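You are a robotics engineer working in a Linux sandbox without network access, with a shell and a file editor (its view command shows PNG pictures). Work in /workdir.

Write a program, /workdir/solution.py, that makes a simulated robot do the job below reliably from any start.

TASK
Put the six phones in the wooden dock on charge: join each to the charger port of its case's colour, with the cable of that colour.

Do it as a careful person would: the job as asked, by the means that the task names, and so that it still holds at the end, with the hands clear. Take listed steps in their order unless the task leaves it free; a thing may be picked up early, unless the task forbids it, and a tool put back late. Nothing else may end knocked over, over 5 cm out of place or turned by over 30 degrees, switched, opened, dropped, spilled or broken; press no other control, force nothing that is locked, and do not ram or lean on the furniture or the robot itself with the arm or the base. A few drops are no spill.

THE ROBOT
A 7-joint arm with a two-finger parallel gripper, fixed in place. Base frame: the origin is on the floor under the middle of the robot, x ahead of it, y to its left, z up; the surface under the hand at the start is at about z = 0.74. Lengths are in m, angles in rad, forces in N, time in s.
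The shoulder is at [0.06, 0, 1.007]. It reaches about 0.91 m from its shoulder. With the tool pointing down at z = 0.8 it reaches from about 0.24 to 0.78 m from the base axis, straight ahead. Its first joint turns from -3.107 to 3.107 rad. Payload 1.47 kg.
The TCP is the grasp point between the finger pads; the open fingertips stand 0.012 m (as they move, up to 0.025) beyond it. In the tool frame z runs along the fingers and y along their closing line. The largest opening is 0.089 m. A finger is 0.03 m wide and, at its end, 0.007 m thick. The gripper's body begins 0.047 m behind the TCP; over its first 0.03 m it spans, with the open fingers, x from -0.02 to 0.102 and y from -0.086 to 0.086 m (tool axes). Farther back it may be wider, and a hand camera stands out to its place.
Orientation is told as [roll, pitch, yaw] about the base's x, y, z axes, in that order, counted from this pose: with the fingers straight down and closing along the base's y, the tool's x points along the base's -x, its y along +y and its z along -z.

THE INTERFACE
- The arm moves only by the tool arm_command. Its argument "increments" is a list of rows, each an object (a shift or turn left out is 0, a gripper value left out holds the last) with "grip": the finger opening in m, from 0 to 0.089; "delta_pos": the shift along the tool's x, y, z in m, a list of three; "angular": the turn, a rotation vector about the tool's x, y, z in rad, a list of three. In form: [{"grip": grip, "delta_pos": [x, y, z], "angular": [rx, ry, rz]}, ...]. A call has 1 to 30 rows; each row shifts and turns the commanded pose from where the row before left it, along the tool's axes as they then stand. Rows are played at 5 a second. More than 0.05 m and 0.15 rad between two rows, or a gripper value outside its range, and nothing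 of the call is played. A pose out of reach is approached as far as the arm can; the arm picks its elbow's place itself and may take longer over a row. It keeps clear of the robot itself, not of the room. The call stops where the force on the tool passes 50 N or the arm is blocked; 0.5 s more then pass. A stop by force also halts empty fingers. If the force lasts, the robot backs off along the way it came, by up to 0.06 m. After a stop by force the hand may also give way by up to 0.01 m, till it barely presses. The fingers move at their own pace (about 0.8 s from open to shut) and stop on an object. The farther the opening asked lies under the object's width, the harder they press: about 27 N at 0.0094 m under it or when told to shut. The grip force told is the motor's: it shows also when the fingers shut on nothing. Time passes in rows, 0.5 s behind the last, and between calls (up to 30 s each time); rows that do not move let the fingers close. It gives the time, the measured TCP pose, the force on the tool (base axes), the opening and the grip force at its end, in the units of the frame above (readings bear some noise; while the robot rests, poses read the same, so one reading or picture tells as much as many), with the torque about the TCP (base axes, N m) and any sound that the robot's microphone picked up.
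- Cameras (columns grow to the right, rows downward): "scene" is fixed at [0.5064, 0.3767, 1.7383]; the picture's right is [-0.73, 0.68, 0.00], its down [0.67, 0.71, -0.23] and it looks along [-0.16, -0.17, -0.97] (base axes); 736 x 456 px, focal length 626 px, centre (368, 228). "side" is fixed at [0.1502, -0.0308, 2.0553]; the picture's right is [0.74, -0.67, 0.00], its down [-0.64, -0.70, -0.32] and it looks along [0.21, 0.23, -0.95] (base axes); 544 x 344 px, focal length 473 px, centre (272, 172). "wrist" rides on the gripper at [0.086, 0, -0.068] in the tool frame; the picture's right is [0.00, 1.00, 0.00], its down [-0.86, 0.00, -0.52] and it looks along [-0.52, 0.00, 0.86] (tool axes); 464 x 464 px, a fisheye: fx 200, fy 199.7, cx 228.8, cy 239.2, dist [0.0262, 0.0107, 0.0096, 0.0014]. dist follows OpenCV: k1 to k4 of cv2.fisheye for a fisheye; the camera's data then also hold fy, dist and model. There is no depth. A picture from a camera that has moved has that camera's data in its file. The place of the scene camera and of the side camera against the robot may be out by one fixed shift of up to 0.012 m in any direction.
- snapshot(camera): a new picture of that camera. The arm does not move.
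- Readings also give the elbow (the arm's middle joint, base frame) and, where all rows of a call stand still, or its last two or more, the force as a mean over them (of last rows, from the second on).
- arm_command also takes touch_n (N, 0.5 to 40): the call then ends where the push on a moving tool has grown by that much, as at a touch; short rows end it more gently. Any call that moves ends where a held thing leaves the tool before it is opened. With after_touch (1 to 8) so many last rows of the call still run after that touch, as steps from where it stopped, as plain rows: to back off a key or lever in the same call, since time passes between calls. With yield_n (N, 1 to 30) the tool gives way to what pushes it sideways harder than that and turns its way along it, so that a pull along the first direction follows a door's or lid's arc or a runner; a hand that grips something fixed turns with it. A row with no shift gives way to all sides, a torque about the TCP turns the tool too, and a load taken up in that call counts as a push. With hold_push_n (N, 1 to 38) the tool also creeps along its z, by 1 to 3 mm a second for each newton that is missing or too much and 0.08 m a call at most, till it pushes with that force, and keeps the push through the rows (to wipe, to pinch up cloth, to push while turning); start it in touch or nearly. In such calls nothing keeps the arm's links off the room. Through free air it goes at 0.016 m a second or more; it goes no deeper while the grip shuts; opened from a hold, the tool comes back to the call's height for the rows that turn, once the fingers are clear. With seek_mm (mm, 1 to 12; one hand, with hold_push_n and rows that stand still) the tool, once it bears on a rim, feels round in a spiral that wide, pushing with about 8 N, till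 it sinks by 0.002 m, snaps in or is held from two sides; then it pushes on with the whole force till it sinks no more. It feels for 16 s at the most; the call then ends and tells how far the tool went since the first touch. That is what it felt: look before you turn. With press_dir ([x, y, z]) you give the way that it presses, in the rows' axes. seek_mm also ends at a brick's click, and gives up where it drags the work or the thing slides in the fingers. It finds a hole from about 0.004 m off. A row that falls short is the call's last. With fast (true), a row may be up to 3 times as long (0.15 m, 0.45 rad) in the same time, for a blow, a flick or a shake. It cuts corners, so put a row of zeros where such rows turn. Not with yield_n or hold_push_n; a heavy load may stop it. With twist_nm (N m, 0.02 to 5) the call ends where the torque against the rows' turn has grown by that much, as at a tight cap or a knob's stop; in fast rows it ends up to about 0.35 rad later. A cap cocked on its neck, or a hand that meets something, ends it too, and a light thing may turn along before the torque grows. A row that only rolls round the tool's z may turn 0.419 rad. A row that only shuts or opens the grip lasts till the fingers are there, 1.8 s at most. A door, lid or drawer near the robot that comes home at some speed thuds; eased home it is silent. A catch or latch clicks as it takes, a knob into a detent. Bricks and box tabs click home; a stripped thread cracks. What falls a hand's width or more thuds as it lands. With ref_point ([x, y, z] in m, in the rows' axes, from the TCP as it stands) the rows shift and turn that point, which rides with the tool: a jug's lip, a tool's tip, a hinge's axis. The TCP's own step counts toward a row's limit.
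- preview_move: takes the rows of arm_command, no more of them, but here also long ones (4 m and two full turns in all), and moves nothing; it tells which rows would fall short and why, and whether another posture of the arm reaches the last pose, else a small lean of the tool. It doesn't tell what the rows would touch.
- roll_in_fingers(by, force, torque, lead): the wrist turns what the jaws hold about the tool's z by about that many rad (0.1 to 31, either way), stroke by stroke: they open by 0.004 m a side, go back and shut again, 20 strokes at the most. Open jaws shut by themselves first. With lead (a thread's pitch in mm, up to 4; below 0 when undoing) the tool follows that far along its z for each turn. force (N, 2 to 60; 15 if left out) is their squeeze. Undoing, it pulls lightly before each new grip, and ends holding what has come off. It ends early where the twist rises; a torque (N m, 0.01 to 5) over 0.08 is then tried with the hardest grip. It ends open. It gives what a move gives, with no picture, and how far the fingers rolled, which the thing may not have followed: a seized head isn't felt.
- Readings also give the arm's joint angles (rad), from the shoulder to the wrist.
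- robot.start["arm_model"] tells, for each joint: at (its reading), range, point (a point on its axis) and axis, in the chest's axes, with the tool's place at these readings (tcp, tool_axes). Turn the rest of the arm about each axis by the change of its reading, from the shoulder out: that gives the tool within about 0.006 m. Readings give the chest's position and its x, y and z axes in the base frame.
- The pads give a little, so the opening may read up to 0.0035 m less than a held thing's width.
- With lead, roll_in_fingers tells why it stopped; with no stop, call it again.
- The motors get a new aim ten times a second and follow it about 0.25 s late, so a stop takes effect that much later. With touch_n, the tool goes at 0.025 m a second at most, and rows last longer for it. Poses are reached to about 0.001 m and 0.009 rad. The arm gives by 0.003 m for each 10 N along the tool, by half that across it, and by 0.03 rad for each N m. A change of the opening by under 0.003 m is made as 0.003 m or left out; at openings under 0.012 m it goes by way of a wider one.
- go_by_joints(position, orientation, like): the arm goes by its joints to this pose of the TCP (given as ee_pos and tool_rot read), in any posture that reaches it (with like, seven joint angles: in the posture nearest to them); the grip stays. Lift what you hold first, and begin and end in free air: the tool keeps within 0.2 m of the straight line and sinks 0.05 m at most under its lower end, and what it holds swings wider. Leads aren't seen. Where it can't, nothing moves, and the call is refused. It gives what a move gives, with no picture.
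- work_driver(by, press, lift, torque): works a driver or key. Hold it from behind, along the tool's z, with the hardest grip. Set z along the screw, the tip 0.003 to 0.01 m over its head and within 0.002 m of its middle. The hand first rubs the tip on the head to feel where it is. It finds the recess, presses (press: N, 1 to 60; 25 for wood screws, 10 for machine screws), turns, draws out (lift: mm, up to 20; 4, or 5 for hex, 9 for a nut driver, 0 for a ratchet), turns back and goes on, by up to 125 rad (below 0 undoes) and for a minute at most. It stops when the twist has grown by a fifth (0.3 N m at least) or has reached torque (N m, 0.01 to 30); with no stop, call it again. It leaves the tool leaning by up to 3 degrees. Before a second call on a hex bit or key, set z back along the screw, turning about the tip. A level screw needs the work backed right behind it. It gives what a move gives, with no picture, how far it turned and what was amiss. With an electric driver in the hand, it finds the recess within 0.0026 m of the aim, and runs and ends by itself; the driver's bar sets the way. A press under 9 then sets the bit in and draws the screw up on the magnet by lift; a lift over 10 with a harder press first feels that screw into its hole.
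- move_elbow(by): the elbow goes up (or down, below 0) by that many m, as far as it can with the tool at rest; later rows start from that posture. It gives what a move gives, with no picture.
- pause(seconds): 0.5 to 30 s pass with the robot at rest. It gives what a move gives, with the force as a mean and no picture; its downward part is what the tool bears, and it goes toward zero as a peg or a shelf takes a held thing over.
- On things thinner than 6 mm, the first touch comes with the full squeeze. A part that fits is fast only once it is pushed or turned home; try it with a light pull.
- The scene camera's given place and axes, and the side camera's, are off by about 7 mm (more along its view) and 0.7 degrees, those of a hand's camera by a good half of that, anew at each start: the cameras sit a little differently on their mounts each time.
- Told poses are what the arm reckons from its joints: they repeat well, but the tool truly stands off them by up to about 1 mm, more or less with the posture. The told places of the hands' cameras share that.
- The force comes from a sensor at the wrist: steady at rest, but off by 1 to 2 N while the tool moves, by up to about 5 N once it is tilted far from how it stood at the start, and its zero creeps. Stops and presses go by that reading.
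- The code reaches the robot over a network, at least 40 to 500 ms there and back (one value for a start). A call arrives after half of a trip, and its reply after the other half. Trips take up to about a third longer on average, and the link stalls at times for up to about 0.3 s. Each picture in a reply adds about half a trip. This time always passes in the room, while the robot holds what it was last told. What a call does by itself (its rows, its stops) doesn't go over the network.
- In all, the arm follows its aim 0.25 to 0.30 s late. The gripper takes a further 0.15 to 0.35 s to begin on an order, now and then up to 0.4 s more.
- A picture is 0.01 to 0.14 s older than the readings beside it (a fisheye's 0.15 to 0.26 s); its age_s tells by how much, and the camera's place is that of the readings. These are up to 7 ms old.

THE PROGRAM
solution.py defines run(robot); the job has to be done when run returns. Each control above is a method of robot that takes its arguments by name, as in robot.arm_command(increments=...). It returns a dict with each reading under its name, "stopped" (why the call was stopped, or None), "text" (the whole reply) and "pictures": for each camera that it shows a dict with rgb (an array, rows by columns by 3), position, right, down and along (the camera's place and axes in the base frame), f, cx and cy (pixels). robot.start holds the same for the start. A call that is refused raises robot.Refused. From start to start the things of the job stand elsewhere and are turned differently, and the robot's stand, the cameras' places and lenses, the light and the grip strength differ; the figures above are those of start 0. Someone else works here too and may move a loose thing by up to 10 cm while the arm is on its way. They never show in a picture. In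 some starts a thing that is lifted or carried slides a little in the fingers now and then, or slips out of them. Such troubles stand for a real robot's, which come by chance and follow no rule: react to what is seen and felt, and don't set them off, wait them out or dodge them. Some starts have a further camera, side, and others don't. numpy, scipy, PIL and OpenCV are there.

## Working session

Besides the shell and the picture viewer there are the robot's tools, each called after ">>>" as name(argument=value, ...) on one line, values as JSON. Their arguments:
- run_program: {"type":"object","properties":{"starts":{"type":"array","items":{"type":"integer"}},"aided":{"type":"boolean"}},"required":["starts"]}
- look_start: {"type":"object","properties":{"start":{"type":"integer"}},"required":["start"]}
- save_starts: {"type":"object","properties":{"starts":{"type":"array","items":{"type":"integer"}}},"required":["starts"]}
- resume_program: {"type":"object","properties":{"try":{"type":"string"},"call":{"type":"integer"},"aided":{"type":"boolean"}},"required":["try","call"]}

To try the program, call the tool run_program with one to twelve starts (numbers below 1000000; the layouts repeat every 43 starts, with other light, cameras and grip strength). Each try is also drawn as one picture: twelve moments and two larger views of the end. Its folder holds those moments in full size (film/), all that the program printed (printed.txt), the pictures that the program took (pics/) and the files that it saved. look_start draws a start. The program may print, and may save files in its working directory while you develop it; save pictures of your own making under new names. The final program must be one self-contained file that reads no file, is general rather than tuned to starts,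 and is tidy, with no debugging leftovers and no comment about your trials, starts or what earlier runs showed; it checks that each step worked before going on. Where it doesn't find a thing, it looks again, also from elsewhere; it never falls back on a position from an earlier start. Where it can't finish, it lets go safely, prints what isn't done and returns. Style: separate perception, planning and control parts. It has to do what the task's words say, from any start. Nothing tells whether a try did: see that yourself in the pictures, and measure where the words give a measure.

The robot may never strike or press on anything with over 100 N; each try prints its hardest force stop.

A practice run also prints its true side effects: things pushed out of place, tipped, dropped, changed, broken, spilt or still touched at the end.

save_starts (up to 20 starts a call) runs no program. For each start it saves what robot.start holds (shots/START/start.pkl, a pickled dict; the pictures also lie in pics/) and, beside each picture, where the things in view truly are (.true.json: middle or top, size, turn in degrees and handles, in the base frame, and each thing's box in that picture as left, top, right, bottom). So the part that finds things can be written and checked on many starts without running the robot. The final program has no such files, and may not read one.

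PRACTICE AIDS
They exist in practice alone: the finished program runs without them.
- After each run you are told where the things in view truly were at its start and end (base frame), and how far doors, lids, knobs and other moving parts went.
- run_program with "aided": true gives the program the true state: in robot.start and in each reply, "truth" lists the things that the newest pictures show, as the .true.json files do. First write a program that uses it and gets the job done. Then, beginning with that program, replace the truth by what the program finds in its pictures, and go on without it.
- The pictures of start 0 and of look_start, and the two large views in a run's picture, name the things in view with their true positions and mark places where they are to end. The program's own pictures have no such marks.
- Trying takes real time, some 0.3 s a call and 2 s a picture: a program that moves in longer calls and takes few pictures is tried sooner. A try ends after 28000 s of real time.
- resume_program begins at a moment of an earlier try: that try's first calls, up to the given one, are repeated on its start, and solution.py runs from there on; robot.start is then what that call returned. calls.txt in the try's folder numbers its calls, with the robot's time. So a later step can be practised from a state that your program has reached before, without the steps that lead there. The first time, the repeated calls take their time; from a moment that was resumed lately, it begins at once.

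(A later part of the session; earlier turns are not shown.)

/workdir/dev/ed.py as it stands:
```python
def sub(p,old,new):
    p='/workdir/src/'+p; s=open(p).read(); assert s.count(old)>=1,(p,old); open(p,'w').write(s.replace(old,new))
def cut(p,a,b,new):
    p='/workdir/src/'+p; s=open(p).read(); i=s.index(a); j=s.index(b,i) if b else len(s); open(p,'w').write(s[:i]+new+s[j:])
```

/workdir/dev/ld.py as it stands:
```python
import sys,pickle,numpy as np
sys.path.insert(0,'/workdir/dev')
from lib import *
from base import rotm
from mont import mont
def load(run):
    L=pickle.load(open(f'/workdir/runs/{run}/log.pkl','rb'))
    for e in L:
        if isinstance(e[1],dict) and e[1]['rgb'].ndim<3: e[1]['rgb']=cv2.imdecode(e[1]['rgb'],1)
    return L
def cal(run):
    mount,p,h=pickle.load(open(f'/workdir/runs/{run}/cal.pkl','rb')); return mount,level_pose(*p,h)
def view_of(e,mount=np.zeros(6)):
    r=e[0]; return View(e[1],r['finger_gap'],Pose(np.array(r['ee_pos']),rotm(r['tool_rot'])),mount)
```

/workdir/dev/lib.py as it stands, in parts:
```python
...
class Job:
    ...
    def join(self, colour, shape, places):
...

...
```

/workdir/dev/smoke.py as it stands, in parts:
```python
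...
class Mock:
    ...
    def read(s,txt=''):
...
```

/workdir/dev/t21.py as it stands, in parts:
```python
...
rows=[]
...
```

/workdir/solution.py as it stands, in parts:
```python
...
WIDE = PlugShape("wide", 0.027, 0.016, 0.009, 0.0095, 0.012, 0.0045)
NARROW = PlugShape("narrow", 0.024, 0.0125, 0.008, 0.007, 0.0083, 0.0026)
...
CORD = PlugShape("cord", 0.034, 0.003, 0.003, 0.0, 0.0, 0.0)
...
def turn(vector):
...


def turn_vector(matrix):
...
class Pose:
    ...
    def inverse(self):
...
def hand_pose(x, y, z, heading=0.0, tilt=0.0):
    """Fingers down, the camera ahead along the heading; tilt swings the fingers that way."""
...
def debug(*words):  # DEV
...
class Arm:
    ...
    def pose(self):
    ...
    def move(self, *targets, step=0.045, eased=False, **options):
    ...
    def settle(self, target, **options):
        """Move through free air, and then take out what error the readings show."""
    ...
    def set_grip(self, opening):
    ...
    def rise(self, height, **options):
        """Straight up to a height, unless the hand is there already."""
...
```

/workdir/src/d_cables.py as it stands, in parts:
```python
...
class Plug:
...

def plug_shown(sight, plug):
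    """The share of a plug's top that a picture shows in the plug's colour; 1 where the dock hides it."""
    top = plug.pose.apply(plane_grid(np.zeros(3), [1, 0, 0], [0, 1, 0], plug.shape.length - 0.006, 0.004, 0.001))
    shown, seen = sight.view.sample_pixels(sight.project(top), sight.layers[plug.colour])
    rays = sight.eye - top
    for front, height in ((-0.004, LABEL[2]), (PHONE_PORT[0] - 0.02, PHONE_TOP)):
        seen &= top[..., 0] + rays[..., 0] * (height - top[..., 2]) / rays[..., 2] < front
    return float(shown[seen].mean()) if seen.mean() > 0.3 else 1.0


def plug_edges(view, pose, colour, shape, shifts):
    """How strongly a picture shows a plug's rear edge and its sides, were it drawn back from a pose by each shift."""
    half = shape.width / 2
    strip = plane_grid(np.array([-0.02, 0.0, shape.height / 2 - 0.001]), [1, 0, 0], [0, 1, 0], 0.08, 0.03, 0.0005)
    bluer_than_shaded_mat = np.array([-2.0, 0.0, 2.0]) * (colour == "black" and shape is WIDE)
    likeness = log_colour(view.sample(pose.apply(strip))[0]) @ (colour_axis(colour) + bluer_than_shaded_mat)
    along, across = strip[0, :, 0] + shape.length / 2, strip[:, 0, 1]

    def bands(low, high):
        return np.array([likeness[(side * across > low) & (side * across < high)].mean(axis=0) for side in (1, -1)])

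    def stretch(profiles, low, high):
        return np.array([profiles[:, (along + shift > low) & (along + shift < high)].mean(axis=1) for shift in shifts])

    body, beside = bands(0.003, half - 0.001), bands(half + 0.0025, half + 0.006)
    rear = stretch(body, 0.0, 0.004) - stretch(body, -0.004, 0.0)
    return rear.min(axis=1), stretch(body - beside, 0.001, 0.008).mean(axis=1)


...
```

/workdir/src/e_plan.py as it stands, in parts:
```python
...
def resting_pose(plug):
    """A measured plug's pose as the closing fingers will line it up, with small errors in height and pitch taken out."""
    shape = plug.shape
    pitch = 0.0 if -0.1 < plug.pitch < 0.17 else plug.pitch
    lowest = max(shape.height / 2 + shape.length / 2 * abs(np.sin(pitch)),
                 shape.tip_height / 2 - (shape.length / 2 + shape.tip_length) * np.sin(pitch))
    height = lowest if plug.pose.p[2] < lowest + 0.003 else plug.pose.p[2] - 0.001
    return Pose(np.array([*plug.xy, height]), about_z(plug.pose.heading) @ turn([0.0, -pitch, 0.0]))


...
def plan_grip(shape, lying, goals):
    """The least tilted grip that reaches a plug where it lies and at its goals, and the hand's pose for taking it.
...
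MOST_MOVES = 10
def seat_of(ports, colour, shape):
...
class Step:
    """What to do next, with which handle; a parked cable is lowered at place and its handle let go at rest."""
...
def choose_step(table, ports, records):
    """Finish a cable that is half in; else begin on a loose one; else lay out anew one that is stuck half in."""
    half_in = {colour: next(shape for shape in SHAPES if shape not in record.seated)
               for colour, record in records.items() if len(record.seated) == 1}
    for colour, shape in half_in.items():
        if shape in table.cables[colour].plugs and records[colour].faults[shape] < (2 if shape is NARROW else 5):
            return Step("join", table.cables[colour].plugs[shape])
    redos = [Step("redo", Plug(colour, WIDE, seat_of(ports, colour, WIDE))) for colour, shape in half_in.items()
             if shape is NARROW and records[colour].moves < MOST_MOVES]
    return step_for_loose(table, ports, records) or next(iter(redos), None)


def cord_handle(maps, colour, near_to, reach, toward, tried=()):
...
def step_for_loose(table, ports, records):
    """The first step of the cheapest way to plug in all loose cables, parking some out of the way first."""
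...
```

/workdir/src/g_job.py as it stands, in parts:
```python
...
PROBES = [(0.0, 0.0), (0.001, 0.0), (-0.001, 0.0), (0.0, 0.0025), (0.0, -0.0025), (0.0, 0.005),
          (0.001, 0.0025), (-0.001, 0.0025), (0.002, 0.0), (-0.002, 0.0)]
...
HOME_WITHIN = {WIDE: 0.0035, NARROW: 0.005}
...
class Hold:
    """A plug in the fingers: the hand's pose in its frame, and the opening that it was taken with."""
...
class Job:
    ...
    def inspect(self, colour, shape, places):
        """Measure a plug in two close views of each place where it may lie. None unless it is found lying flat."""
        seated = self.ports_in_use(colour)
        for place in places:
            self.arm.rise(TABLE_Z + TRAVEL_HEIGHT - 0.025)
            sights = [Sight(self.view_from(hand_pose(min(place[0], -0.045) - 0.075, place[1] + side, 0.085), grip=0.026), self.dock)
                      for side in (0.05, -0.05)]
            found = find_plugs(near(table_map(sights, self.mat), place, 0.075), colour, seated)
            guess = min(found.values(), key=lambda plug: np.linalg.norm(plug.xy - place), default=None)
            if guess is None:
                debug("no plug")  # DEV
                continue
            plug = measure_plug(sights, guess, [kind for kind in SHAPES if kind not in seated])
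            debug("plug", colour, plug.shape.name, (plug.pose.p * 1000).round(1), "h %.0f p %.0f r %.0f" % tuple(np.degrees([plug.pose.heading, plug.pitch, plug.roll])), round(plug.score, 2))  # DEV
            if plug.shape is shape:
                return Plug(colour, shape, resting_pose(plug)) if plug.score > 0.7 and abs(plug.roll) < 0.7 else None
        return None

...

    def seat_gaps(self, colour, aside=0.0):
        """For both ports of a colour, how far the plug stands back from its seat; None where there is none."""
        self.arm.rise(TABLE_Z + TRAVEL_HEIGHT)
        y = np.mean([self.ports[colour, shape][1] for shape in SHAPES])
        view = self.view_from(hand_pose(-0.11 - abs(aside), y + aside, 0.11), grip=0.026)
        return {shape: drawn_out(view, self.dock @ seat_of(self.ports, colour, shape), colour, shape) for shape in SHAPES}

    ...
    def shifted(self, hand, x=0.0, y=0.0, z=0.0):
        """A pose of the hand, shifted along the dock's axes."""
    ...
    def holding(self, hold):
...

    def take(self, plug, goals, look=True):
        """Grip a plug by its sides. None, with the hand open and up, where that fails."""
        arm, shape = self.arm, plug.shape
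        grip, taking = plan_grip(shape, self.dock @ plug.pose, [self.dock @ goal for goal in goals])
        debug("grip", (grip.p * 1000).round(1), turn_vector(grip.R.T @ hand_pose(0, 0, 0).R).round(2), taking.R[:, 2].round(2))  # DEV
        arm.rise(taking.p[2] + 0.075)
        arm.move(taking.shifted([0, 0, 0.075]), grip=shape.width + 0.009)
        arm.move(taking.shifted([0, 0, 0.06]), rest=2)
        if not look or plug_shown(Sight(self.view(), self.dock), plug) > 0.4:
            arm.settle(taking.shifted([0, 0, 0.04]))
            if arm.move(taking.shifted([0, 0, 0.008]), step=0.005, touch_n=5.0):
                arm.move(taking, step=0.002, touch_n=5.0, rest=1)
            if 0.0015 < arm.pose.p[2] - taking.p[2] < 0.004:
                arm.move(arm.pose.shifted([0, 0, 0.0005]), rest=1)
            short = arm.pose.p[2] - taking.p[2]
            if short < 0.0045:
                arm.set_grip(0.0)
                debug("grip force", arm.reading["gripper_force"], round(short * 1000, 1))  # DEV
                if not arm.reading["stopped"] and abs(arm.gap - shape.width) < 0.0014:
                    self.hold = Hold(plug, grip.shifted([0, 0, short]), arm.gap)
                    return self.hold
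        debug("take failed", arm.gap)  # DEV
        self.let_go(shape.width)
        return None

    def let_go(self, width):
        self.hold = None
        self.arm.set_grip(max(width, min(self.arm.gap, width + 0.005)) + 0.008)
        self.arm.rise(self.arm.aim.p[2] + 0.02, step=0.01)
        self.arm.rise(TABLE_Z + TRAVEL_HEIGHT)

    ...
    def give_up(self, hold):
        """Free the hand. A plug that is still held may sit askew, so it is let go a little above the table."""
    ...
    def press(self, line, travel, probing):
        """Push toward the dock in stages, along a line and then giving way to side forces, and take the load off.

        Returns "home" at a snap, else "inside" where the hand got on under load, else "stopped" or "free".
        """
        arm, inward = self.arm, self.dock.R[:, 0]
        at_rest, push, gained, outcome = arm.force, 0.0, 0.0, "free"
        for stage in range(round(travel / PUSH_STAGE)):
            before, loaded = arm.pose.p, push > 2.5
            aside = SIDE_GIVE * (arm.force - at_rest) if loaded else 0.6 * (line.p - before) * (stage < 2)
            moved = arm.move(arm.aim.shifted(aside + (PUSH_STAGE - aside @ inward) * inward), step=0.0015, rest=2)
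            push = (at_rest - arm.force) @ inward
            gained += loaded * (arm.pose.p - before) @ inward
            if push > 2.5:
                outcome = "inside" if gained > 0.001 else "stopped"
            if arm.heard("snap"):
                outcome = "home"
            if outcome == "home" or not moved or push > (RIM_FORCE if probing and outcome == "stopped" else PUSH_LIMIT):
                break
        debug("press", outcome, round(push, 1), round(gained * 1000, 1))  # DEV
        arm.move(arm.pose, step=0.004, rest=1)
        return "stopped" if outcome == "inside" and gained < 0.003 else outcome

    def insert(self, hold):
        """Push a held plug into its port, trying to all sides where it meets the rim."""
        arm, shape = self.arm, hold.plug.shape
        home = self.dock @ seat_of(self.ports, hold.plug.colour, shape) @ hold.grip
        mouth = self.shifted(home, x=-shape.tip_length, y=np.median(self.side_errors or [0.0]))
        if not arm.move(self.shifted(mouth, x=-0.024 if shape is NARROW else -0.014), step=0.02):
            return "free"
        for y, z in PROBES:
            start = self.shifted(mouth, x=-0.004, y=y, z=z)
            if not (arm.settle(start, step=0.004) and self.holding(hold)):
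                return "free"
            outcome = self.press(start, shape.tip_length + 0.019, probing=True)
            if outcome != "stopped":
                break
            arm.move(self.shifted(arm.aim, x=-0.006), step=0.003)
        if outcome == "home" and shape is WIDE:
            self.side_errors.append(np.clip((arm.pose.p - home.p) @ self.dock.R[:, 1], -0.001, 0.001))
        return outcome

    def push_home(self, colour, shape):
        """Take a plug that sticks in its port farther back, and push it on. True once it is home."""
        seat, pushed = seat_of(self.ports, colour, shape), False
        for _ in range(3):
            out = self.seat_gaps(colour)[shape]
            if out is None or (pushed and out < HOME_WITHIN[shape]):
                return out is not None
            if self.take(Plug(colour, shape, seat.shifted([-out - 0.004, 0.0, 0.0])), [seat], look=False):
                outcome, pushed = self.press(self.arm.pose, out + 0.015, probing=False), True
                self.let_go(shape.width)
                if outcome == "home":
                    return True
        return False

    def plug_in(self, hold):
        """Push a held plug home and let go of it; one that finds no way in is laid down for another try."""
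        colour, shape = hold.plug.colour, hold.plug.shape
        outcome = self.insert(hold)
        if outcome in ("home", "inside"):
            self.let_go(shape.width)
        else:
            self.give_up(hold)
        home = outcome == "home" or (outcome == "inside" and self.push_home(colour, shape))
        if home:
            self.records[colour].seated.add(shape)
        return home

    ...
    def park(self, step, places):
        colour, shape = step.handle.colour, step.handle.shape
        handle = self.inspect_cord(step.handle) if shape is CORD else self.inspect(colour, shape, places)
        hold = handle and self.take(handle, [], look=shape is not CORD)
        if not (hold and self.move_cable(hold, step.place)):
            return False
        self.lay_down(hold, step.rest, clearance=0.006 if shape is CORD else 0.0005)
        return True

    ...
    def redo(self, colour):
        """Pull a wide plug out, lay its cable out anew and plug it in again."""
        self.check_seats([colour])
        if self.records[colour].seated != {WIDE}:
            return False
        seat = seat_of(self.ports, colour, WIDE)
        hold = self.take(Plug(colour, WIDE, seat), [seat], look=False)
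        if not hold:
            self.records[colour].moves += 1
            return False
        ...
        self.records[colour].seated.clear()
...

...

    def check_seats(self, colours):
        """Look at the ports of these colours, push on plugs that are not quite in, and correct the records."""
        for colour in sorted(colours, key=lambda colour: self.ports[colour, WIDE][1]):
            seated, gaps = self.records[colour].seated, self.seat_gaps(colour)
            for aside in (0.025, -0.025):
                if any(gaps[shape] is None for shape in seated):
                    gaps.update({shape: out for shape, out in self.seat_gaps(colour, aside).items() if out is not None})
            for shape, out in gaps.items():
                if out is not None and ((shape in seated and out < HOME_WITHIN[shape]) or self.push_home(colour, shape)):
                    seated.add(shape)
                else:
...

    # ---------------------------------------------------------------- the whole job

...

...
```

```bash
cd /workdir/dev; python3 t21.py '0(12|15|16|17|19|20)' >/dev/null; cat > t22.py <<'EOF'
import pickle,numpy as np
R=pickle.load(open('../tmp/rows.pkl','rb'))
for sh in('wide','narrow'):
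    print(sh)
    for lo in range(-28,18,2):
        Q=[r for r in R if r[4]==sh and lo<=r[7]<lo+2 and r[9]>0.85]
        if Q:
            t=np.array([90-r[8] for r in Q]); v,c=np.unique(t,return_counts=True)
            print(lo,lo+1,' '.join(f'{a}x{b}' for a,b in zip(v,c)),' z',np.round(np.mean([r[5][2] for r in Q]),1),np.round(np.mean([r[6][2] for r in Q]),1))
EOF
python3 t22.py
```

```text
wide
-22 -21 18x1  z 10.9 8.0
-16 -15 18x1  z 8.7 8.0
-10 -9 7x1  z 7.9 8.0
-8 -7 8x1  z 7.7 6.0
-6 -5 4x1 5x1  z 7.8 5.5
-4 -3 0x6 2x1 3x1 4x5 5x4  z 6.6 4.9
-2 -1 0x26 1x1 2x4 3x12 4x2  z 5.9 4.4
0 1 0x55 1x6 2x8 3x3  z 5.1 4.3
2 3 0x66 1x1 2x2 3x1  z 5.8 4.1
4 5 -3x2 -2x1 0x6  z 6.3 4.3
6 7 -3x1 0x1  z 6.8 4.5
narrow
-22 -21 20x1  z 8.7 8.0
-20 -19 19x1  z 10.1 8.0
-16 -15 17x1  z 7.9 7.0
-12 -11 8x2 9x1 10x1 11x1 12x2  z 7.8 8.6
-10 -9 8x1 10x1 12x3 13x1  z 7.3 7.0
-8 -7 6x1 7x1 8x1 9x2 10x1 12x9 13x5  z 6.7 6.9
-6 -5 7x2 12x2 13x2  z 7.4 6.7
-4 -3 2x1 3x3 4x2 5x1 7x1  z 5.8 6.5
-2 -1 0x6 2x1  z 5.2 4.4
0 1 0x23 1x1 2x1  z 4.5 4.0
2 3 0x69  z 4.7 4.0
4 5 0x60 1x2  z 4.9 4.0
6 7 0x12 1x1  z 5.4 4.0
8 9 0x3  z 5.4 4.0
10 11 0x1  z 7.2 4.0
12 13 0x1  z 7.4 4.0
```

```bash
cd /workdir/dev; cp -r ../src ../tmp/src_020; cat > e1.py <<'EOF'
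from ed import *
cut('d_cables.py','def plug_shown','def plug_edges','')
sub('e_plan.py','''    pitch = 0.0 if -0.1 < plug.pitch < 0.17 else plug.pitch
''','''    pitch = np.interp(plug.pitch, [-0.6, -0.21, -0.1, -0.04, 0.2, 0.3, 0.6], [-0.6, -0.21, -0.15, 0.0, 0.0, 0.3, 0.6])
''')
sub('e_plan.py','''    redos = [Step("redo", Plug(colour, WIDE, seat_of(ports, colour, WIDE))) for colour, shape in half_in.items()
             if shape is NARROW and records[colour].moves < MOST_MOVES]
    return step_for_loose(table, ports, records) or next(iter(redos), None)
''','''    redos = [Step("redo", Plug(colour, WIDE, seat_of(ports, colour, WIDE))) for colour, shape in half_in.items()
             if shape is NARROW and records[colour].moves < MOST_MOVES]
    return (step_for_loose(table, ports, records)
            or min(redos, key=lambda step: records[step.handle.colour].moves, default=None))
''')
cut('g_job.py','    def take(','    def let_go','''    def take(self, plug, goals):
        """Grip a plug by its sides. None, with the hand open and up, where that fails."""
        arm, shape = self.arm, plug.shape
        grip, taking = plan_grip(shape, self.dock @ plug.pose, [self.dock @ goal for goal in goals])
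        debug("grip", (grip.p * 1000).round(1), turn_vector(grip.R.T @ hand_pose(0, 0, 0).R).round(2), taking.R[:, 2].round(2))  # DEV
        arm.rise(taking.p[2] + 0.075)
        arm.move(taking.shifted([0, 0, 0.075]), grip=shape.width + 0.009)
        arm.settle(taking.shifted([0, 0, 0.04]))
        if arm.move(taking.shifted([0, 0, 0.008]), step=0.005, touch_n=5.0):
            arm.move(taking, step=0.002, touch_n=5.0, rest=1)
        if 0.0015 < arm.pose.p[2] - taking.p[2] < 0.004:
            arm.move(arm.pose.shifted([0, 0, 0.0005]), rest=1)
        short = arm.pose.p[2] - taking.p[2]
        if short < 0.0045:
            arm.set_grip(0.0)
            debug("grip force", arm.reading["gripper_force"], round(short * 1000, 1))  # DEV
            if not arm.reading["stopped"] and abs(arm.gap - shape.width) < 0.0014:
                self.hold = Hold(plug, grip.shifted([0, 0, short]), arm.gap)
                return self.hold
        debug("take failed", arm.gap)  # DEV
        self.let_go(shape.width)
        return None

''')
sub('g_job.py','self.take(handle, [], look=shape is not CORD)','self.take(handle, [])')
sub('g_job.py','self.take(Plug(colour, WIDE, seat), [seat], look=False)','self.take(Plug(colour, WIDE, seat), [seat])')
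sub('g_job.py','return "stopped" if outcome == "inside" and gained < 0.003 else outcome','return "stopped" if outcome == "inside" and gained < 0.0015 else outcome')
cut('g_job.py','    def insert(','    def plug_in','''    def insert(self, hold):
        """Push a held plug into its port. Where it meets the rim, try to all sides; a tip that is low also points low."""
        arm, shape = self.arm, hold.plug.shape
        seat = seat_of(self.ports, hold.plug.colour, shape)
        tip = Pose(np.array([shape.length / 2 + shape.tip_length, 0.0, 0.0]), np.eye(3))

        def hand_for(x, y=0.0, z=0.0):
            place = self.ports[hold.plug.colour, shape] + [x, y + np.median(self.side_errors or [0.0]), z]
            return self.dock @ Pose(place, turn([0.0, -np.clip(40.0 * z, -0.1, 0.15), 0.0])) @ tip.inverse() @ hold.grip

        if not arm.move(hand_for(-0.024 if shape is NARROW else -0.014), step=0.02):
            return "free"
        for y, z in PROBES:
            start = hand_for(-0.004, y, z)
            if not (arm.settle(start, step=0.004) and self.holding(hold)):
                return "free"
            outcome = self.press(start, shape.tip_length + 0.019, probing=True)
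            if outcome != "stopped":
                break
            arm.move(self.shifted(arm.aim, x=-0.006), step=0.003)
        if outcome == "home" and shape is WIDE:
            error = (self.dock.inverse() @ arm.pose @ hold.grip.inverse()).p - seat.p
            self.side_errors.append(np.clip(error[1], -0.001, 0.001))
        return outcome

    def push_home(self, colour, shape):
        """Take a plug in its port anew and push on it. True once it snaps home, or proves to be home already."""
        seat, has_snapped = seat_of(self.ports, colour, shape), shape in self.records[colour].seated
        for _ in range(3):
            out = self.seat_gaps(colour)[shape]
            if out is None and not has_snapped:
                break
            out = out or 0.0
            hold = self.take(Plug(colour, shape, seat.shifted([-out - 0.004, 0.0, 0.0])), [seat])
            if not hold:
                break
            start = self.arm.pose
            outcome = self.press(start, out + 0.015, probing=False)
            unmoved = outcome != "home" and np.linalg.norm(self.arm.pose.p - start.p) < 0.002
            if outcome == "free" or (unmoved and not has_snapped and out > HOME_WITHIN[shape]):
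                self.give_up(hold)
                break
            self.let_go(shape.width)
            if outcome == "home" or unmoved:
                return True
        return False

''')
cut('g_job.py','    def check_seats','    # ---------------------------------------------------------------- the whole','''    def check_seats(self, colours):
        """Look at the ports of these colours, push on every plug that is in doubt, and correct the records."""
        for colour in sorted(colours, key=lambda colour: self.ports[colour, WIDE][1]):
            seated = self.records[colour].seated
            for shape, out in self.seat_gaps(colour).items():
                as_recorded = out is not None and out < HOME_WITHIN[shape] if shape in seated else out is None
                if not as_recorded:
                    (seated.add if self.push_home(colour, shape) else seated.discard)(shape)

''')
sub('g_job.py','def seat_gaps(self, colour, aside=0.0):','def seat_gaps(self, colour):')
sub('g_job.py','hand_pose(-0.11 - abs(aside), y + aside, 0.11)','hand_pose(-0.11, y, 0.11)')
sub('g_job.py','''                return Plug(colour, shape, resting_pose(plug)) if plug.score > 0.7 and abs(plug.roll) < 0.7 else None
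''','''                lies_flat = abs(plug.roll) < 0.7 and plug.pose.p[2] < 0.017
                return Plug(colour, shape, resting_pose(plug)) if plug.score > 0.7 and lies_flat else None
''')
EOF
python3 e1.py; cat > fin.sh <<'EOF'
#!/bin/bash
# the final file: no DEV lines
cd /workdir; cat src/[a-z]_*.py | grep -v '# DEV$' | python3 -c "
import sys,re
s=sys.stdin.read(); s=re.sub(r'\n+(# ={20,}\n# )',r'\n\n\n\1',s); s=re.sub(r'\n{4,}','\n\n\n',s); print(s.rstrip())" > solution.py
EOF
bash build.sh dev/wrap.py; N=500 python3 smoke.py; grep -E '^(STEP|ERR|plug|take|Trace|DROP|press)' ../tmp/log.txt | head -30
```

```text
unused ['_tm']
All six phones are on charge.
14.580174446105957
STEP join black wide [-0.031  0.048] None None
press free 0.0 0.0
press home 0.0 0.0
STEP join blue wide [-0.015 -0.655] None None
plug blue wide [ -15.8 -611.    63.1] h -6 p -17 r 50 0.72
press home 0.0 0.0
press free 0.0 0.0
STEP join green wide [-0.011 -0.18 ] None None
plug green wide [ -26.4 -183.     6.3] h -6 p 3 r -6 0.97
press home 0.0 0.0
plug green narrow [ -50.6 -214.1    5.4] h -12 p -4 r 11 0.98
press home 0.0 0.0
STEP join yellow wide [-0.177 -0.037] None None
plug yellow wide [-175.7  -38.1    6.2] h -8 p -3 r -3 0.96
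press home 0.0 0.0
plug yellow narrow [ -34.1 -123.7    6.8] h -2 p -7 r 2 0.93
press home 0.0 0.0
STEP park white cord [-0.154 -0.038] [-0.15  0.04] [-0.18  0.  ]
plug white cord [-154.   -38.     0.8] h -128 p 0 r 0 0
press home 0.0 0.0
press home 0.0 0.0
STEP join red wide [-0.011  0.   ] None None
press free 0.0 0.0
press home 0.0 0.0
STEP join red wide [-0.011  0.   ] None None
press home 0.0 0.0
STEP redo blue wide [-0.014 -0.27 ] None None
press home 0.0 0.0
press home 0.0 0.0
press home 0.0 0.0
```

>>> run_program(starts=[35,36,37,38,39,40,41,42,46,48,50,53], aided=true)

```text
start 35: the program ran to its end; ended at 873 s after 509 calls; force stops 0; side effects: none; picture: runs/021_start35/film.png
truly, at the start (base frame, m): green usb cable middle [0.191, 0.425, 0.742]; green wide plug middle [0.198, 0.508, 0.744], turned -20.0 degrees; green narrow plug middle [0.239, 0.494, 0.744], turned -20.0 degrees; black usb cable middle [0.243, 0.381, 0.742]; black wide plug middle [0.295, 0.446, 0.744], turned -54.0 degrees; black narrow plug middle [0.321, 0.41, 0.744], turned -54.0 degrees; red usb cable middle [0.271, 0.244, 0.742]; red wide plug middle [0.328, 0.306, 0.744], turned -58.0 degrees; red narrow plug middle [0.351, 0.269, 0.744], turned -58.0 degrees; white usb cable middle [0.33, 0.198, 0.743]; white wide plug middle [0.402, 0.239, 0.744], turned -76.0 degrees; white narrow plug middle [0.413, 0.197, 0.745], turned -75.0 degrees; yellow usb cable middle [0.432, 0.207, 0.742]; yellow wide plug middle [0.476, 0.278, 0.744], turned -47.0 degrees; yellow narrow plug middle [0.506, 0.246, 0.744], turned -47.0 degrees; blue usb cable middle [0.488, 0.094, 0.742]
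truly, at the end (base frame, m): green usb cable middle [0.391, 0.325, 0.769]; green wide plug middle [0.408, 0.394, 0.762], turned -45.0 degrees; green narrow plug middle [0.461, 0.383, 0.797], turned -45.0 degrees; black usb cable middle [0.582, 0.134, 0.769]; black wide plug middle [0.599, 0.203, 0.762], turned -45.0 degrees; black narrow plug middle [0.652, 0.192, 0.797], turned -46.0 degrees; red usb cable middle [0.265, 0.452, 0.768]; red wide plug middle [0.28, 0.521, 0.763], turned -45.0 degrees; red narrow plug middle [0.334, 0.511, 0.797], turned -45.0 degrees; white usb cable middle [0.518, 0.197, 0.769]; white wide plug middle [0.535, 0.267, 0.762], turned -45.0 degrees; white narrow plug middle [0.588, 0.255, 0.797], turned -45.0 degrees; yellow usb cable middle [0.329, 0.388, 0.767]; yellow wide plug middle [0.344, 0.458, 0.762], turned -45.0 degrees; yellow narrow plug middle [0.398, 0.447, 0.797], turned -45.0 degrees; blue usb cable middle [0.456, 0.261, 0.768]
All six phones are on charge.

start 36: the program ran to its end; ended at 908 s after 500 calls; force stops 0; side effects: none; picture: runs/021_start36/film.png
truly, at the start (base frame, m): green usb cable middle [0.238, 0.369, 0.742]; green wide plug middle [0.292, 0.432, 0.744], turned -56.0 degrees; green narrow plug middle [0.317, 0.396, 0.744], turned -56.0 degrees; black usb cable middle [0.361, 0.376, 0.742]; black wide plug middle [0.427, 0.427, 0.744], turned -68.0 degrees; black narrow plug middle [0.444, 0.386, 0.744], turned -68.0 degrees; red usb cable middle [0.473, 0.26, 0.742]; red wide plug middle [0.482, 0.343, 0.744], turned -22.0 degrees; red narrow plug middle [0.523, 0.327, 0.744], turned -22.0 degrees; white usb cable middle [0.549, 0.211, 0.742]; white wide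 plug middle [0.597, 0.28, 0.744], turned -50.0 degrees; white narrow plug middle [0.625, 0.247, 0.744], turned -50.0 degrees; yellow usb cable middle [0.605, 0.133, 0.742]; yellow wide plug middle [0.653, 0.202, 0.744], turned -50.0 degrees; yellow narrow plug middle [0.682, 0.168, 0.744], turned -50.0 degrees; blue usb cable middle [0.683, 0.063, 0.742]
truly, at the end (base frame, m): green usb cable middle [0.533, 0.324, 0.769]; green wide plug middle [0.549, 0.393, 0.763], turned -45.0 degrees; green narrow plug middle [0.603, 0.383, 0.797], turned -45.0 degrees; black usb cable middle [0.724, 0.133, 0.768]; black wide plug middle [0.74, 0.203, 0.762], turned -45.0 degrees; black narrow plug middle [0.793, 0.192, 0.797], turned -45.0 degrees; red usb cable middle [0.406, 0.452, 0.768]; red wide plug middle [0.422, 0.521, 0.762], turned -45.0 degrees; red narrow plug middle [0.475, 0.511, 0.797], turned -45.0 degrees; white usb cable middle [0.66, 0.197, 0.77]; white wide plug middle [0.677, 0.266, 0.762], turned -45.0 degrees; white narrow plug middle [0.731, 0.256, 0.797], turned -45.0 degrees; yellow usb cable middle [0.47, 0.388, 0.766]; yellow wide plug middle [0.486, 0.457, 0.761], turned -45.0 degrees; yellow narrow plug middle [0.54, 0.447, 0.797], turned -45.0 degrees; blue usb cable middle [0.596, 0.261, 0.77]
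All six phones are on charge.

start 37: the program ran to its end; ended at 853 s after 482 calls; force stops 0; side effects: none; picture: runs/021_start37/film.png
truly, at the start (base frame, m): green usb cable middle [0.169, 0.477, 0.742]; green wide plug middle [0.229, 0.534, 0.744], turned -62.0 degrees; green narrow plug middle [0.25, 0.495, 0.744], turned -62.0 degrees; black usb cable middle [0.286, 0.427, 0.742]; black wide plug middle [0.356, 0.472, 0.744], turned -72.0 degrees; black narrow plug middle [0.37, 0.431, 0.744], turned -72.0 degrees; red usb cable middle [0.388, 0.313, 0.742]; red wide plug middle [0.399, 0.396, 0.744], turned -23.0 degrees; red narrow plug middle [0.439, 0.379, 0.744], turned -23.0 degrees; white usb cable middle [0.366, 0.202, 0.742]; white wide plug middle [0.417, 0.267, 0.744], turned -53.0 degrees; white narrow plug middle [0.443, 0.232, 0.744], turned -53.0 degrees; yellow usb cable middle [0.532, 0.176, 0.742]; yellow wide plug middle [0.534, 0.259, 0.744], turned -17.0 degrees; yellow narrow plug middle [0.576, 0.247, 0.744], turned -17.0 degrees; blue usb cable middle [0.57, 0.069, 0.742]
truly, at the end (base frame, m): green usb cable middle [0.427, 0.36, 0.769]; green wide plug middle [0.443, 0.429, 0.762], turned -45.0 degrees; green narrow plug middle [0.497, 0.418, 0.797], turned -45.0 degrees; black usb cable middle [0.618, 0.169, 0.769]; black wide plug middle [0.634, 0.238, 0.763], turned -45.0 degrees; black narrow plug middle [0.688, 0.228, 0.797], turned -45.0 degrees; red usb cable middle [0.3, 0.487, 0.768]; red wide plug middle [0.316, 0.557, 0.762], turned -45.0 degrees; red narrow plug middle [0.369, 0.546, 0.797], turned -45.0 degrees; white usb cable middle [0.553, 0.232, 0.769]; white wide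 plug middle [0.571, 0.302, 0.762], turned -45.0 degrees; white narrow plug middle [0.623, 0.291, 0.797], turned -45.0 degrees; yellow usb cable middle [0.363, 0.423, 0.768]; yellow wide plug middle [0.38, 0.493, 0.762], turned -45.0 degrees; yellow narrow plug middle [0.432, 0.482, 0.797], turned -45.0 degrees; blue usb cable middle [0.491, 0.296, 0.767]
All six phones are on charge.

start 38: the program ran to its end; ended at 927 s after 580 calls; force stops 0; side effects: none; picture: runs/021_start38/film.png
truly, at the start (base frame, m): green usb cable middle [0.254, 0.454, 0.742]; green wide plug middle [0.316, 0.51, 0.744], turned -63.0 degrees; green narrow plug middle [0.336, 0.471, 0.744], turned -63.0 degrees; black usb cable middle [0.313, 0.377, 0.743]; black wide plug middle [0.389, 0.411, 0.744], turned -81.0 degrees; black narrow plug middle [0.396, 0.367, 0.745], turned -81.0 degrees; red usb cable middle [0.41, 0.366, 0.742]; red wide plug middle [0.487, 0.4, 0.744], turned -82.0 degrees; red narrow plug middle [0.493, 0.357, 0.744], turned -82.0 degrees; white usb cable middle [0.555, 0.182, 0.742]; white wide plug middle [0.579, 0.262, 0.744], turned -32.0 degrees; white narrow plug middle [0.616, 0.239, 0.744], turned -32.0 degrees; yellow usb cable middle [0.636, 0.116, 0.742]; yellow wide plug middle [0.656, 0.198, 0.744], turned -29.0 degrees; yellow narrow plug middle [0.694, 0.177, 0.744], turned -29.0 degrees; blue usb cable middle [0.699, 0.075, 0.742]
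truly, at the end (base frame, m): green usb cable middle [0.533, 0.325, 0.768]; green wide plug middle [0.549, 0.394, 0.762], turned -45.0 degrees; green narrow plug middle [0.603, 0.384, 0.797], turned -45.0 degrees; black usb cable middle [0.725, 0.134, 0.766]; black wide plug middle [0.74, 0.203, 0.761], turned -45.0 degrees; black narrow plug middle [0.795, 0.192, 0.797], turned -45.0 degrees; red usb cable middle [0.406, 0.453, 0.766]; red wide plug middle [0.422, 0.521, 0.762], turned -45.0 degrees; red narrow plug middle [0.476, 0.511, 0.797], turned -45.0 degrees; white usb cable middle [0.661, 0.197, 0.769]; white wide plug middle [0.677, 0.266, 0.763], turned -45.0 degrees; white narrow plug middle [0.731, 0.256, 0.797], turned -45.0 degrees; yellow usb cable middle [0.469, 0.388, 0.769]; yellow wide plug middle [0.486, 0.458, 0.761], turned -45.0 degrees; yellow narrow plug middle [0.539, 0.448, 0.797], turned -45.0 degrees; blue usb cable middle [0.596, 0.261, 0.771]
All six phones are on charge.

start 39: the program ran to its end; ended at 760 s after 509 calls; force stops 0; side effects: none; picture: runs/021_start39/film.png
truly, at the start (base frame, m): green usb cable middle [0.144, 0.431, 0.742]; green wide plug middle [0.187, 0.503, 0.744], turned -46.0 degrees; green narrow plug middle [0.218, 0.472, 0.744], turned -46.0 degrees; black usb cable middle [0.268, 0.432, 0.742]; black wide plug middle [0.326, 0.492, 0.744], turned -59.0 degrees; black narrow plug middle [0.349, 0.455, 0.744], turned -59.0 degrees; red usb cable middle [0.317, 0.291, 0.742]; red wide plug middle [0.32, 0.375, 0.744], turned -18.0 degrees; red narrow plug middle [0.362, 0.362, 0.744], turned -18.0 degrees; white usb cable middle [0.409, 0.309, 0.742]; white wide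 plug middle [0.452, 0.38, 0.744], turned -46.0 degrees; white narrow plug middle [0.482, 0.348, 0.744], turned -46.0 degrees; yellow usb cable middle [0.431, 0.226, 0.742]; yellow wide plug middle [0.493, 0.283, 0.744], turned -63.0 degrees; yellow narrow plug middle [0.513, 0.244, 0.744], turned -63.0 degrees; blue usb cable middle [0.591, 0.092, 0.742]
truly, at the end (base frame, m): green usb cable middle [0.392, 0.396, 0.769]; green wide plug middle [0.408, 0.465, 0.763], turned -45.0 degrees; green narrow plug middle [0.461, 0.455, 0.797], turned -45.0 degrees; black usb cable middle [0.582, 0.205, 0.769]; black wide plug middle [0.599, 0.274, 0.762], turned -45.0 degrees; black narrow plug middle [0.652, 0.263, 0.797], turned -45.0 degrees; red usb cable middle [0.264, 0.523, 0.768]; red wide plug middle [0.281, 0.592, 0.762], turned -45.0 degrees; red narrow plug middle [0.333, 0.581, 0.797], turned -45.0 degrees; white usb cable middle [0.519, 0.268, 0.769]; white wide plug middle [0.535, 0.337, 0.762], turned -45.0 degrees; white narrow plug middle [0.589, 0.327, 0.797], turned -45.0 degrees; yellow usb cable middle [0.328, 0.459, 0.767]; yellow wide plug middle [0.344, 0.528, 0.762], turned -45.0 degrees; yellow narrow plug middle [0.397, 0.518, 0.797], turned -45.0 degrees; blue usb cable middle [0.454, 0.332, 0.768]
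All six phones are on charge.

start 40: the program ran to its end; ended at 716 s after 468 calls; force stops 0; side effects: none; picture: runs/021_start40/film.png
truly, at the start (base frame, m): green usb cable middle [0.312, 0.364, 0.742]; green wide plug middle [0.322, 0.447, 0.744], turned -22.0 degrees; green narrow plug middle [0.363, 0.43, 0.744], turned -22.0 degrees; black usb cable middle [0.296, 0.271, 0.742]; black wide plug middle [0.366, 0.317, 0.744], turned -72.0 degrees; black narrow plug middle [0.38, 0.275, 0.744], turned -72.0 degrees; red usb cable middle [0.422, 0.27, 0.742]; red wide plug middle [0.444, 0.352, 0.744], turned -37.0 degrees; red narrow plug middle [0.48, 0.326, 0.744], turned -37.0 degrees; white usb cable middle [0.504, 0.209, 0.742]; white wide plug middle [0.508, 0.292, 0.744], turned -22.0 degrees; white narrow plug middle [0.551, 0.279, 0.744], turned -17.0 degrees; yellow usb cable middle [0.51, 0.174, 0.744]; yellow wide plug middle [0.577, 0.225, 0.745], turned -69.0 degrees; yellow narrow plug middle [0.594, 0.183, 0.744], turned -68.0 degrees; blue usb cable middle [0.608, 0.061, 0.742]
truly, at the end (base frame, m): green usb cable middle [0.497, 0.289, 0.769]; green wide plug middle [0.514, 0.359, 0.762], turned -45.0 degrees; green narrow plug middle [0.567, 0.347, 0.797], turned -45.0 degrees; black usb cable middle [0.688, 0.098, 0.769]; black wide plug middle [0.705, 0.167, 0.762], turned -45.0 degrees; black narrow plug middle [0.758, 0.157, 0.797], turned -45.0 degrees; red usb cable middle [0.378, 0.414, 0.768]; red wide plug middle [0.387, 0.486, 0.762], turned -45.0 degrees; red narrow plug middle [0.44, 0.476, 0.797], turned -45.0 degrees; white usb cable middle [0.625, 0.162, 0.769]; white wide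 plug middle [0.641, 0.231, 0.762], turned -45.0 degrees; white narrow plug middle [0.695, 0.221, 0.797], turned -45.0 degrees; yellow usb cable middle [0.435, 0.353, 0.767]; yellow wide plug middle [0.45, 0.422, 0.763], turned -45.0 degrees; yellow narrow plug middle [0.504, 0.412, 0.797], turned -45.0 degrees; blue usb cable middle [0.56, 0.225, 0.772]
All six phones are on charge.

start 41: the program ran to its end; ended at 2490 s after 1745 calls; force stops 0; side effects: none; picture: runs/021_start41/film.png
truly, at the start (base frame, m): green usb cable middle [0.149, 0.378, 0.742]; green wide plug middle [0.224, 0.42, 0.744], turned -69.0 degrees; green narrow plug middle [0.222, 0.394, 0.744], turned -58.0 degrees; black usb cable middle [0.255, 0.337, 0.742]; black wide plug middle [0.321, 0.387, 0.744], turned -66.0 degrees; black narrow plug middle [0.338, 0.347, 0.744], turned -69.0 degrees; red usb cable middle [0.33, 0.205, 0.742]; red wide plug middle [0.382, 0.271, 0.744], turned -53.0 degrees; red narrow plug middle [0.408, 0.236, 0.744], turned -53.0 degrees; white usb cable middle [0.477, 0.173, 0.742]; white wide plug middle [0.517, 0.246, 0.744], turned -44.0 degrees; white narrow plug middle [0.549, 0.216, 0.744], turned -44.0 degrees; yellow usb cable middle [0.356, 0.08, 0.742]; yellow wide plug middle [0.407, 0.146, 0.744], turned -53.0 degrees; yellow narrow plug middle [0.434, 0.111, 0.744], turned -53.0 degrees; blue usb cable middle [0.536, -0.033, 0.742]
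truly, at the end (base frame, m): green usb cable middle [0.426, 0.289, 0.77]; green wide plug middle [0.443, 0.358, 0.762], turned -45.0 degrees; green narrow plug middle [0.496, 0.348, 0.797], turned -45.0 degrees; black usb cable middle [0.583, 0.095, 0.747]; black wide plug middle [0.634, 0.167, 0.762], turned -45.0 degrees; black narrow plug middle [0.655, 0.123, 0.744], turned -46.0 degrees; red usb cable middle [0.299, 0.417, 0.768]; red wide plug middle [0.316, 0.486, 0.763], turned -45.0 degrees; red narrow plug middle [0.369, 0.475, 0.797], turned -45.0 degrees; white usb cable middle [0.479, 0.175, 0.742]; white wide plug middle [0.527, 0.244, 0.744], turned -49.0 degrees; white narrow plug middle [0.549, 0.216, 0.744], turned -43.0 degrees; yellow usb cable middle [0.363, 0.353, 0.768]; yellow wide plug middle [0.38, 0.422, 0.762], turned -45.0 degrees; yellow narrow plug middle [0.433, 0.412, 0.797], turned -45.0 degrees; blue usb cable middle [0.454, 0.225, 0.747]
Not done. These plugs are not in: blue narrow, white wide, white narrow, black narrow.

start 42: the program ran to its end; ended at 818 s after 517 calls; force stops 0; side effects: none; picture: runs/021_start42/film.png
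truly, at the start (base frame, m): green usb cable middle [0.406, 0.141, 0.742]; green wide plug middle [0.48, 0.179, 0.744], turned -78.0 degrees; green narrow plug middle [0.489, 0.136, 0.744], turned -78.0 degrees; black usb cable middle [0.321, 0.011, 0.742]; black wide plug middle [0.399, 0.04, 0.744], turned -85.0 degrees; black narrow plug middle [0.404, -0.004, 0.744], turned -85.0 degrees; red usb cable middle [0.332, -0.076, 0.742]; red wide plug middle [0.415, -0.064, 0.744], turned -97.0 degrees; red narrow plug middle [0.409, -0.107, 0.744], turned -97.0 degrees; white usb cable middle [0.397, -0.204, 0.742]; white wide plug middle [0.477, -0.179, 0.744], turned -87.0 degrees; white narrow plug middle [0.479, -0.222, 0.744], turned -87.0 degrees; yellow usb cable middle [0.289, -0.28, 0.742]; yellow wide plug middle [0.37, -0.257, 0.744], turned -90.0 degrees; yellow narrow plug middle [0.37, -0.301, 0.744], turned -90.0 degrees; blue usb cable middle [0.383, -0.372, 0.742]
truly, at the end (base frame, m): green usb cable middle [0.457, -0.097, 0.77]; green wide plug middle [0.517, -0.06, 0.762], turned -90.0 degrees; green narrow plug middle [0.548, -0.105, 0.797], turned -90.0 degrees; black usb cable middle [0.457, -0.368, 0.768]; black wide plug middle [0.517, -0.33, 0.762], turned -90.0 degrees; black narrow plug middle [0.547, -0.376, 0.797], turned -90.0 degrees; red usb cable middle [0.456, 0.083, 0.771]; red wide plug middle [0.517, 0.12, 0.762], turned -90.0 degrees; red narrow plug middle [0.548, 0.075, 0.797], turned -90.0 degrees; white usb cable middle [0.456, -0.277, 0.77]; white wide plug middle [0.517, -0.24, 0.762], turned -90.0 degrees; white narrow plug middle [0.547, -0.285, 0.797], turned -90.0 degrees; yellow usb cable middle [0.456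, -0.007, 0.768]; yellow wide plug middle [0.517, 0.03, 0.762], turned -90.0 degrees; yellow narrow plug middle [0.547, -0.014, 0.797], turned -90.0 degrees; blue usb cable middle [0.456, -0.187, 0.768]
All six phones are on charge.

start 46: the program ran to its end; ended at 1050 s after 561 calls; force stops 0; side effects: none; picture: runs/021_start46/film.png
truly, at the start (base frame, m): green usb cable middle [0.347, 0.36, 0.742]; green wide plug middle [0.39, 0.431, 0.744], turned -47.0 degrees; green narrow plug middle [0.421, 0.399, 0.744], turned -47.0 degrees; black usb cable middle [0.424, 0.259, 0.742]; black wide plug middle [0.451, 0.338, 0.744], turned -34.0 degrees; black narrow plug middle [0.487, 0.314, 0.744], turned -34.0 degrees; red usb cable middle [0.413, 0.158, 0.742]; red wide plug middle [0.475, 0.214, 0.744], turned -63.0 degrees; red narrow plug middle [0.495, 0.175, 0.744], turned -63.0 degrees; white usb cable middle [0.501, 0.145, 0.742]; white wide plug middle [0.574, 0.19, 0.744], turned -82.0 degrees; white narrow plug middle [0.58, 0.147, 0.744], turned -82.0 degrees; yellow usb cable middle [0.656, 0.064, 0.748]; yellow wide plug middle [0.683, 0.144, 0.744], turned -38.0 degrees; yellow narrow plug middle [0.718, 0.117, 0.744], turned -38.0 degrees; blue usb cable middle [0.599, 0.037, 0.742]
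truly, at the end (base frame, m): green usb cable middle [0.533, 0.254, 0.77]; green wide plug middle [0.55, 0.323, 0.762], turned -45.0 degrees; green narrow plug middle [0.603, 0.313, 0.797], turned -45.0 degrees; black usb cable middle [0.724, 0.063, 0.768]; black wide plug middle [0.741, 0.132, 0.762], turned -45.0 degrees; black narrow plug middle [0.793, 0.122, 0.797], turned -45.0 degrees; red usb cable middle [0.406, 0.381, 0.768]; red wide plug middle [0.422, 0.45, 0.763], turned -45.0 degrees; red narrow plug middle [0.475, 0.439, 0.797], turned -45.0 degrees; white usb cable middle [0.671, 0.122, 0.771]; white wide plug middle [0.677, 0.196, 0.762], turned -45.0 degrees; white narrow plug middle [0.73, 0.185, 0.797], turned -45.0 degrees; yellow usb cable middle [0.472, 0.316, 0.774]; yellow wide plug middle [0.486, 0.387, 0.762], turned -45.0 degrees; yellow narrow plug middle [0.54, 0.376, 0.797], turned -45.0 degrees; blue usb cable middle [0.597, 0.19, 0.768]
All six phones are on charge.

start 48: the program ran to its end; ended at 710 s after 439 calls; force stops 0; side effects: none; picture: runs/021_start48/film.png
truly, at the start (base frame, m): green usb cable middle [0.245, 0.34, 0.743]; green wide plug middle [0.307, 0.397, 0.744], turned -62.0 degrees; green narrow plug middle [0.326, 0.359, 0.745], turned -62.0 degrees; black usb cable middle [0.308, 0.35, 0.742]; black wide plug middle [0.38, 0.392, 0.744], turned -75.0 degrees; black narrow plug middle [0.392, 0.35, 0.744], turned -74.0 degrees; red usb cable middle [0.422, 0.33, 0.742]; red wide plug middle [0.462, 0.407, 0.744], turned -52.0 degrees; red narrow plug middle [0.49, 0.372, 0.744], turned -52.0 degrees; white usb cable middle [0.532, 0.204, 0.742]; white wide plug middle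 [0.574, 0.276, 0.744], turned -45.0 degrees; white narrow plug middle [0.605, 0.245, 0.744], turned -45.0 degrees; yellow usb cable middle [0.56, 0.1, 0.742]; yellow wide plug middle [0.58, 0.181, 0.744], turned -29.0 degrees; yellow narrow plug middle [0.619, 0.16, 0.744], turned -29.0 degrees; blue usb cable middle [0.577, 0.021, 0.742]
truly, at the end (base frame, m): green usb cable middle [0.533, 0.325, 0.769]; green wide plug middle [0.549, 0.393, 0.762], turned -45.0 degrees; green narrow plug middle [0.602, 0.384, 0.797], turned -45.0 degrees; black usb cable middle [0.724, 0.134, 0.766]; black wide plug middle [0.74, 0.203, 0.762], turned -45.0 degrees; black narrow plug middle [0.793, 0.192, 0.797], turned -45.0 degrees; red usb cable middle [0.419, 0.449, 0.762]; red wide plug middle [0.422, 0.521, 0.762], turned -45.0 degrees; red narrow plug middle [0.476, 0.511, 0.797], turned -44.0 degrees; white usb cable middle [0.66, 0.197, 0.77]; white wide plug middle [0.676, 0.266, 0.762], turned -45.0 degrees; white narrow plug middle [0.73, 0.257, 0.797], turned -45.0 degrees; yellow usb cable middle [0.469, 0.387, 0.768]; yellow wide plug middle [0.486, 0.457, 0.762], turned -45.0 degrees; yellow narrow plug middle [0.539, 0.446, 0.797], turned -45.0 degrees; blue usb cable middle [0.596, 0.261, 0.768]
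All six phones are on charge.

start 50: the program ran to its end; ended at 755 s after 527 calls; force stops 0; side effects: none; picture: runs/021_start50/film.png
truly, at the start (base frame, m): green usb cable middle [0.377, 0.125, 0.742]; green wide plug middle [0.441, 0.178, 0.744], turned -66.0 degrees; green narrow plug middle [0.46, 0.138, 0.744], turned -66.0 degrees; black usb cable middle [0.332, 0.03, 0.742]; black wide plug middle [0.405, 0.071, 0.744], turned -76.0 degrees; black narrow plug middle [0.416, 0.028, 0.744], turned -76.0 degrees; red usb cable middle [0.374, -0.056, 0.742]; red wide plug middle [0.449, -0.019, 0.744], turned -79.0 degrees; red narrow plug middle [0.458, -0.062, 0.744], turned -79.0 degrees; white usb cable middle [0.39, -0.122, 0.742]; white wide plug middle [0.474, -0.123, 0.744], turned -105.0 degrees; white narrow plug middle [0.462, -0.165, 0.744], turned -105.0 degrees; yellow usb cable middle [0.324, -0.221, 0.742]; yellow wide plug middle [0.399, -0.182, 0.744], turned -78.0 degrees; yellow narrow plug middle [0.408, -0.225, 0.744], turned -78.0 degrees; blue usb cable middle [0.396, -0.356, 0.742]
truly, at the end (base frame, m): green usb cable middle [0.456, -0.047, 0.77]; green wide plug middle [0.517, -0.01, 0.762], turned -90.0 degrees; green narrow plug middle [0.547, -0.055, 0.797], turned -91.0 degrees; black usb cable middle [0.458, -0.318, 0.766]; black wide plug middle [0.517, -0.28, 0.761], turned -90.0 degrees; black narrow plug middle [0.548, -0.325, 0.797], turned -90.0 degrees; red usb cable middle [0.456, 0.133, 0.769]; red wide plug middle [0.517, 0.17, 0.762], turned -90.0 degrees; red narrow plug middle [0.547, 0.125, 0.797], turned -90.0 degrees; white usb cable middle [0.456, -0.226, 0.769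]; white wide plug middle [0.517, -0.19, 0.762], turned -90.0 degrees; white narrow plug middle [0.547, -0.234, 0.797], turned -90.0 degrees; yellow usb cable middle [0.457, 0.043, 0.767]; yellow wide plug middle [0.517, 0.08, 0.761], turned -90.0 degrees; yellow narrow plug middle [0.548, 0.036, 0.797], turned -90.0 degrees; blue usb cable middle [0.456, -0.137, 0.766]
All six phones are on charge.

start 53: the program ran to its end; ended at 695 s after 476 calls; force stops 0; side effects: none; picture: runs/021_start53/film.png
truly, at the start (base frame, m): green usb cable middle [0.367, 0.378, 0.742]; green wide plug middle [0.398, 0.455, 0.744], turned -37.0 degrees; green narrow plug middle [0.434, 0.429, 0.744], turned -37.0 degrees; black usb cable middle [0.361, 0.331, 0.744]; black wide plug middle [0.439, 0.359, 0.745], turned -87.0 degrees; black narrow plug middle [0.444, 0.315, 0.744], turned -86.0 degrees; red usb cable middle [0.473, 0.204, 0.742]; red wide plug middle [0.49, 0.286, 0.744], turned -27.0 degrees; red narrow plug middle [0.529, 0.266, 0.744], turned -27.0 degrees; white usb cable middle [0.542, 0.16, 0.742]; white wide plug middle [0.599, 0.221, 0.744], turned -58.0 degrees; white narrow plug middle [0.622, 0.184, 0.744], turned -58.0 degrees; yellow usb cable middle [0.626, 0.147, 0.742]; yellow wide plug middle [0.7, 0.191, 0.744], turned -80.0 degrees; yellow narrow plug middle [0.708, 0.148, 0.744], turned -80.0 degrees; blue usb cable middle [0.644, -0.055, 0.742]
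truly, at the end (base frame, m): green usb cable middle [0.567, 0.289, 0.769]; green wide plug middle [0.585, 0.359, 0.762], turned -45.0 degrees; green narrow plug middle [0.637, 0.348, 0.797], turned -45.0 degrees; black usb cable middle [0.76, 0.098, 0.769]; black wide plug middle [0.776, 0.167, 0.762], turned -45.0 degrees; black narrow plug middle [0.83, 0.157, 0.797], turned -45.0 degrees; red usb cable middle [0.441, 0.416, 0.768]; red wide plug middle [0.457, 0.486, 0.763], turned -45.0 degrees; red narrow plug middle [0.51, 0.475, 0.797], turned -45.0 degrees; white usb cable middle [0.695, 0.162, 0.77]; white wide plug middle [0.712, 0.231, 0.762], turned -45.0 degrees; white narrow plug middle [0.765, 0.221, 0.797], turned -45.0 degrees; yellow usb cable middle [0.511, 0.349, 0.771]; yellow wide plug middle [0.521, 0.422, 0.762], turned -45.0 degrees; yellow narrow plug middle [0.575, 0.412, 0.797], turned -45.0 degrees; blue usb cable middle [0.632, 0.225, 0.767]
All six phones are on charge.
```

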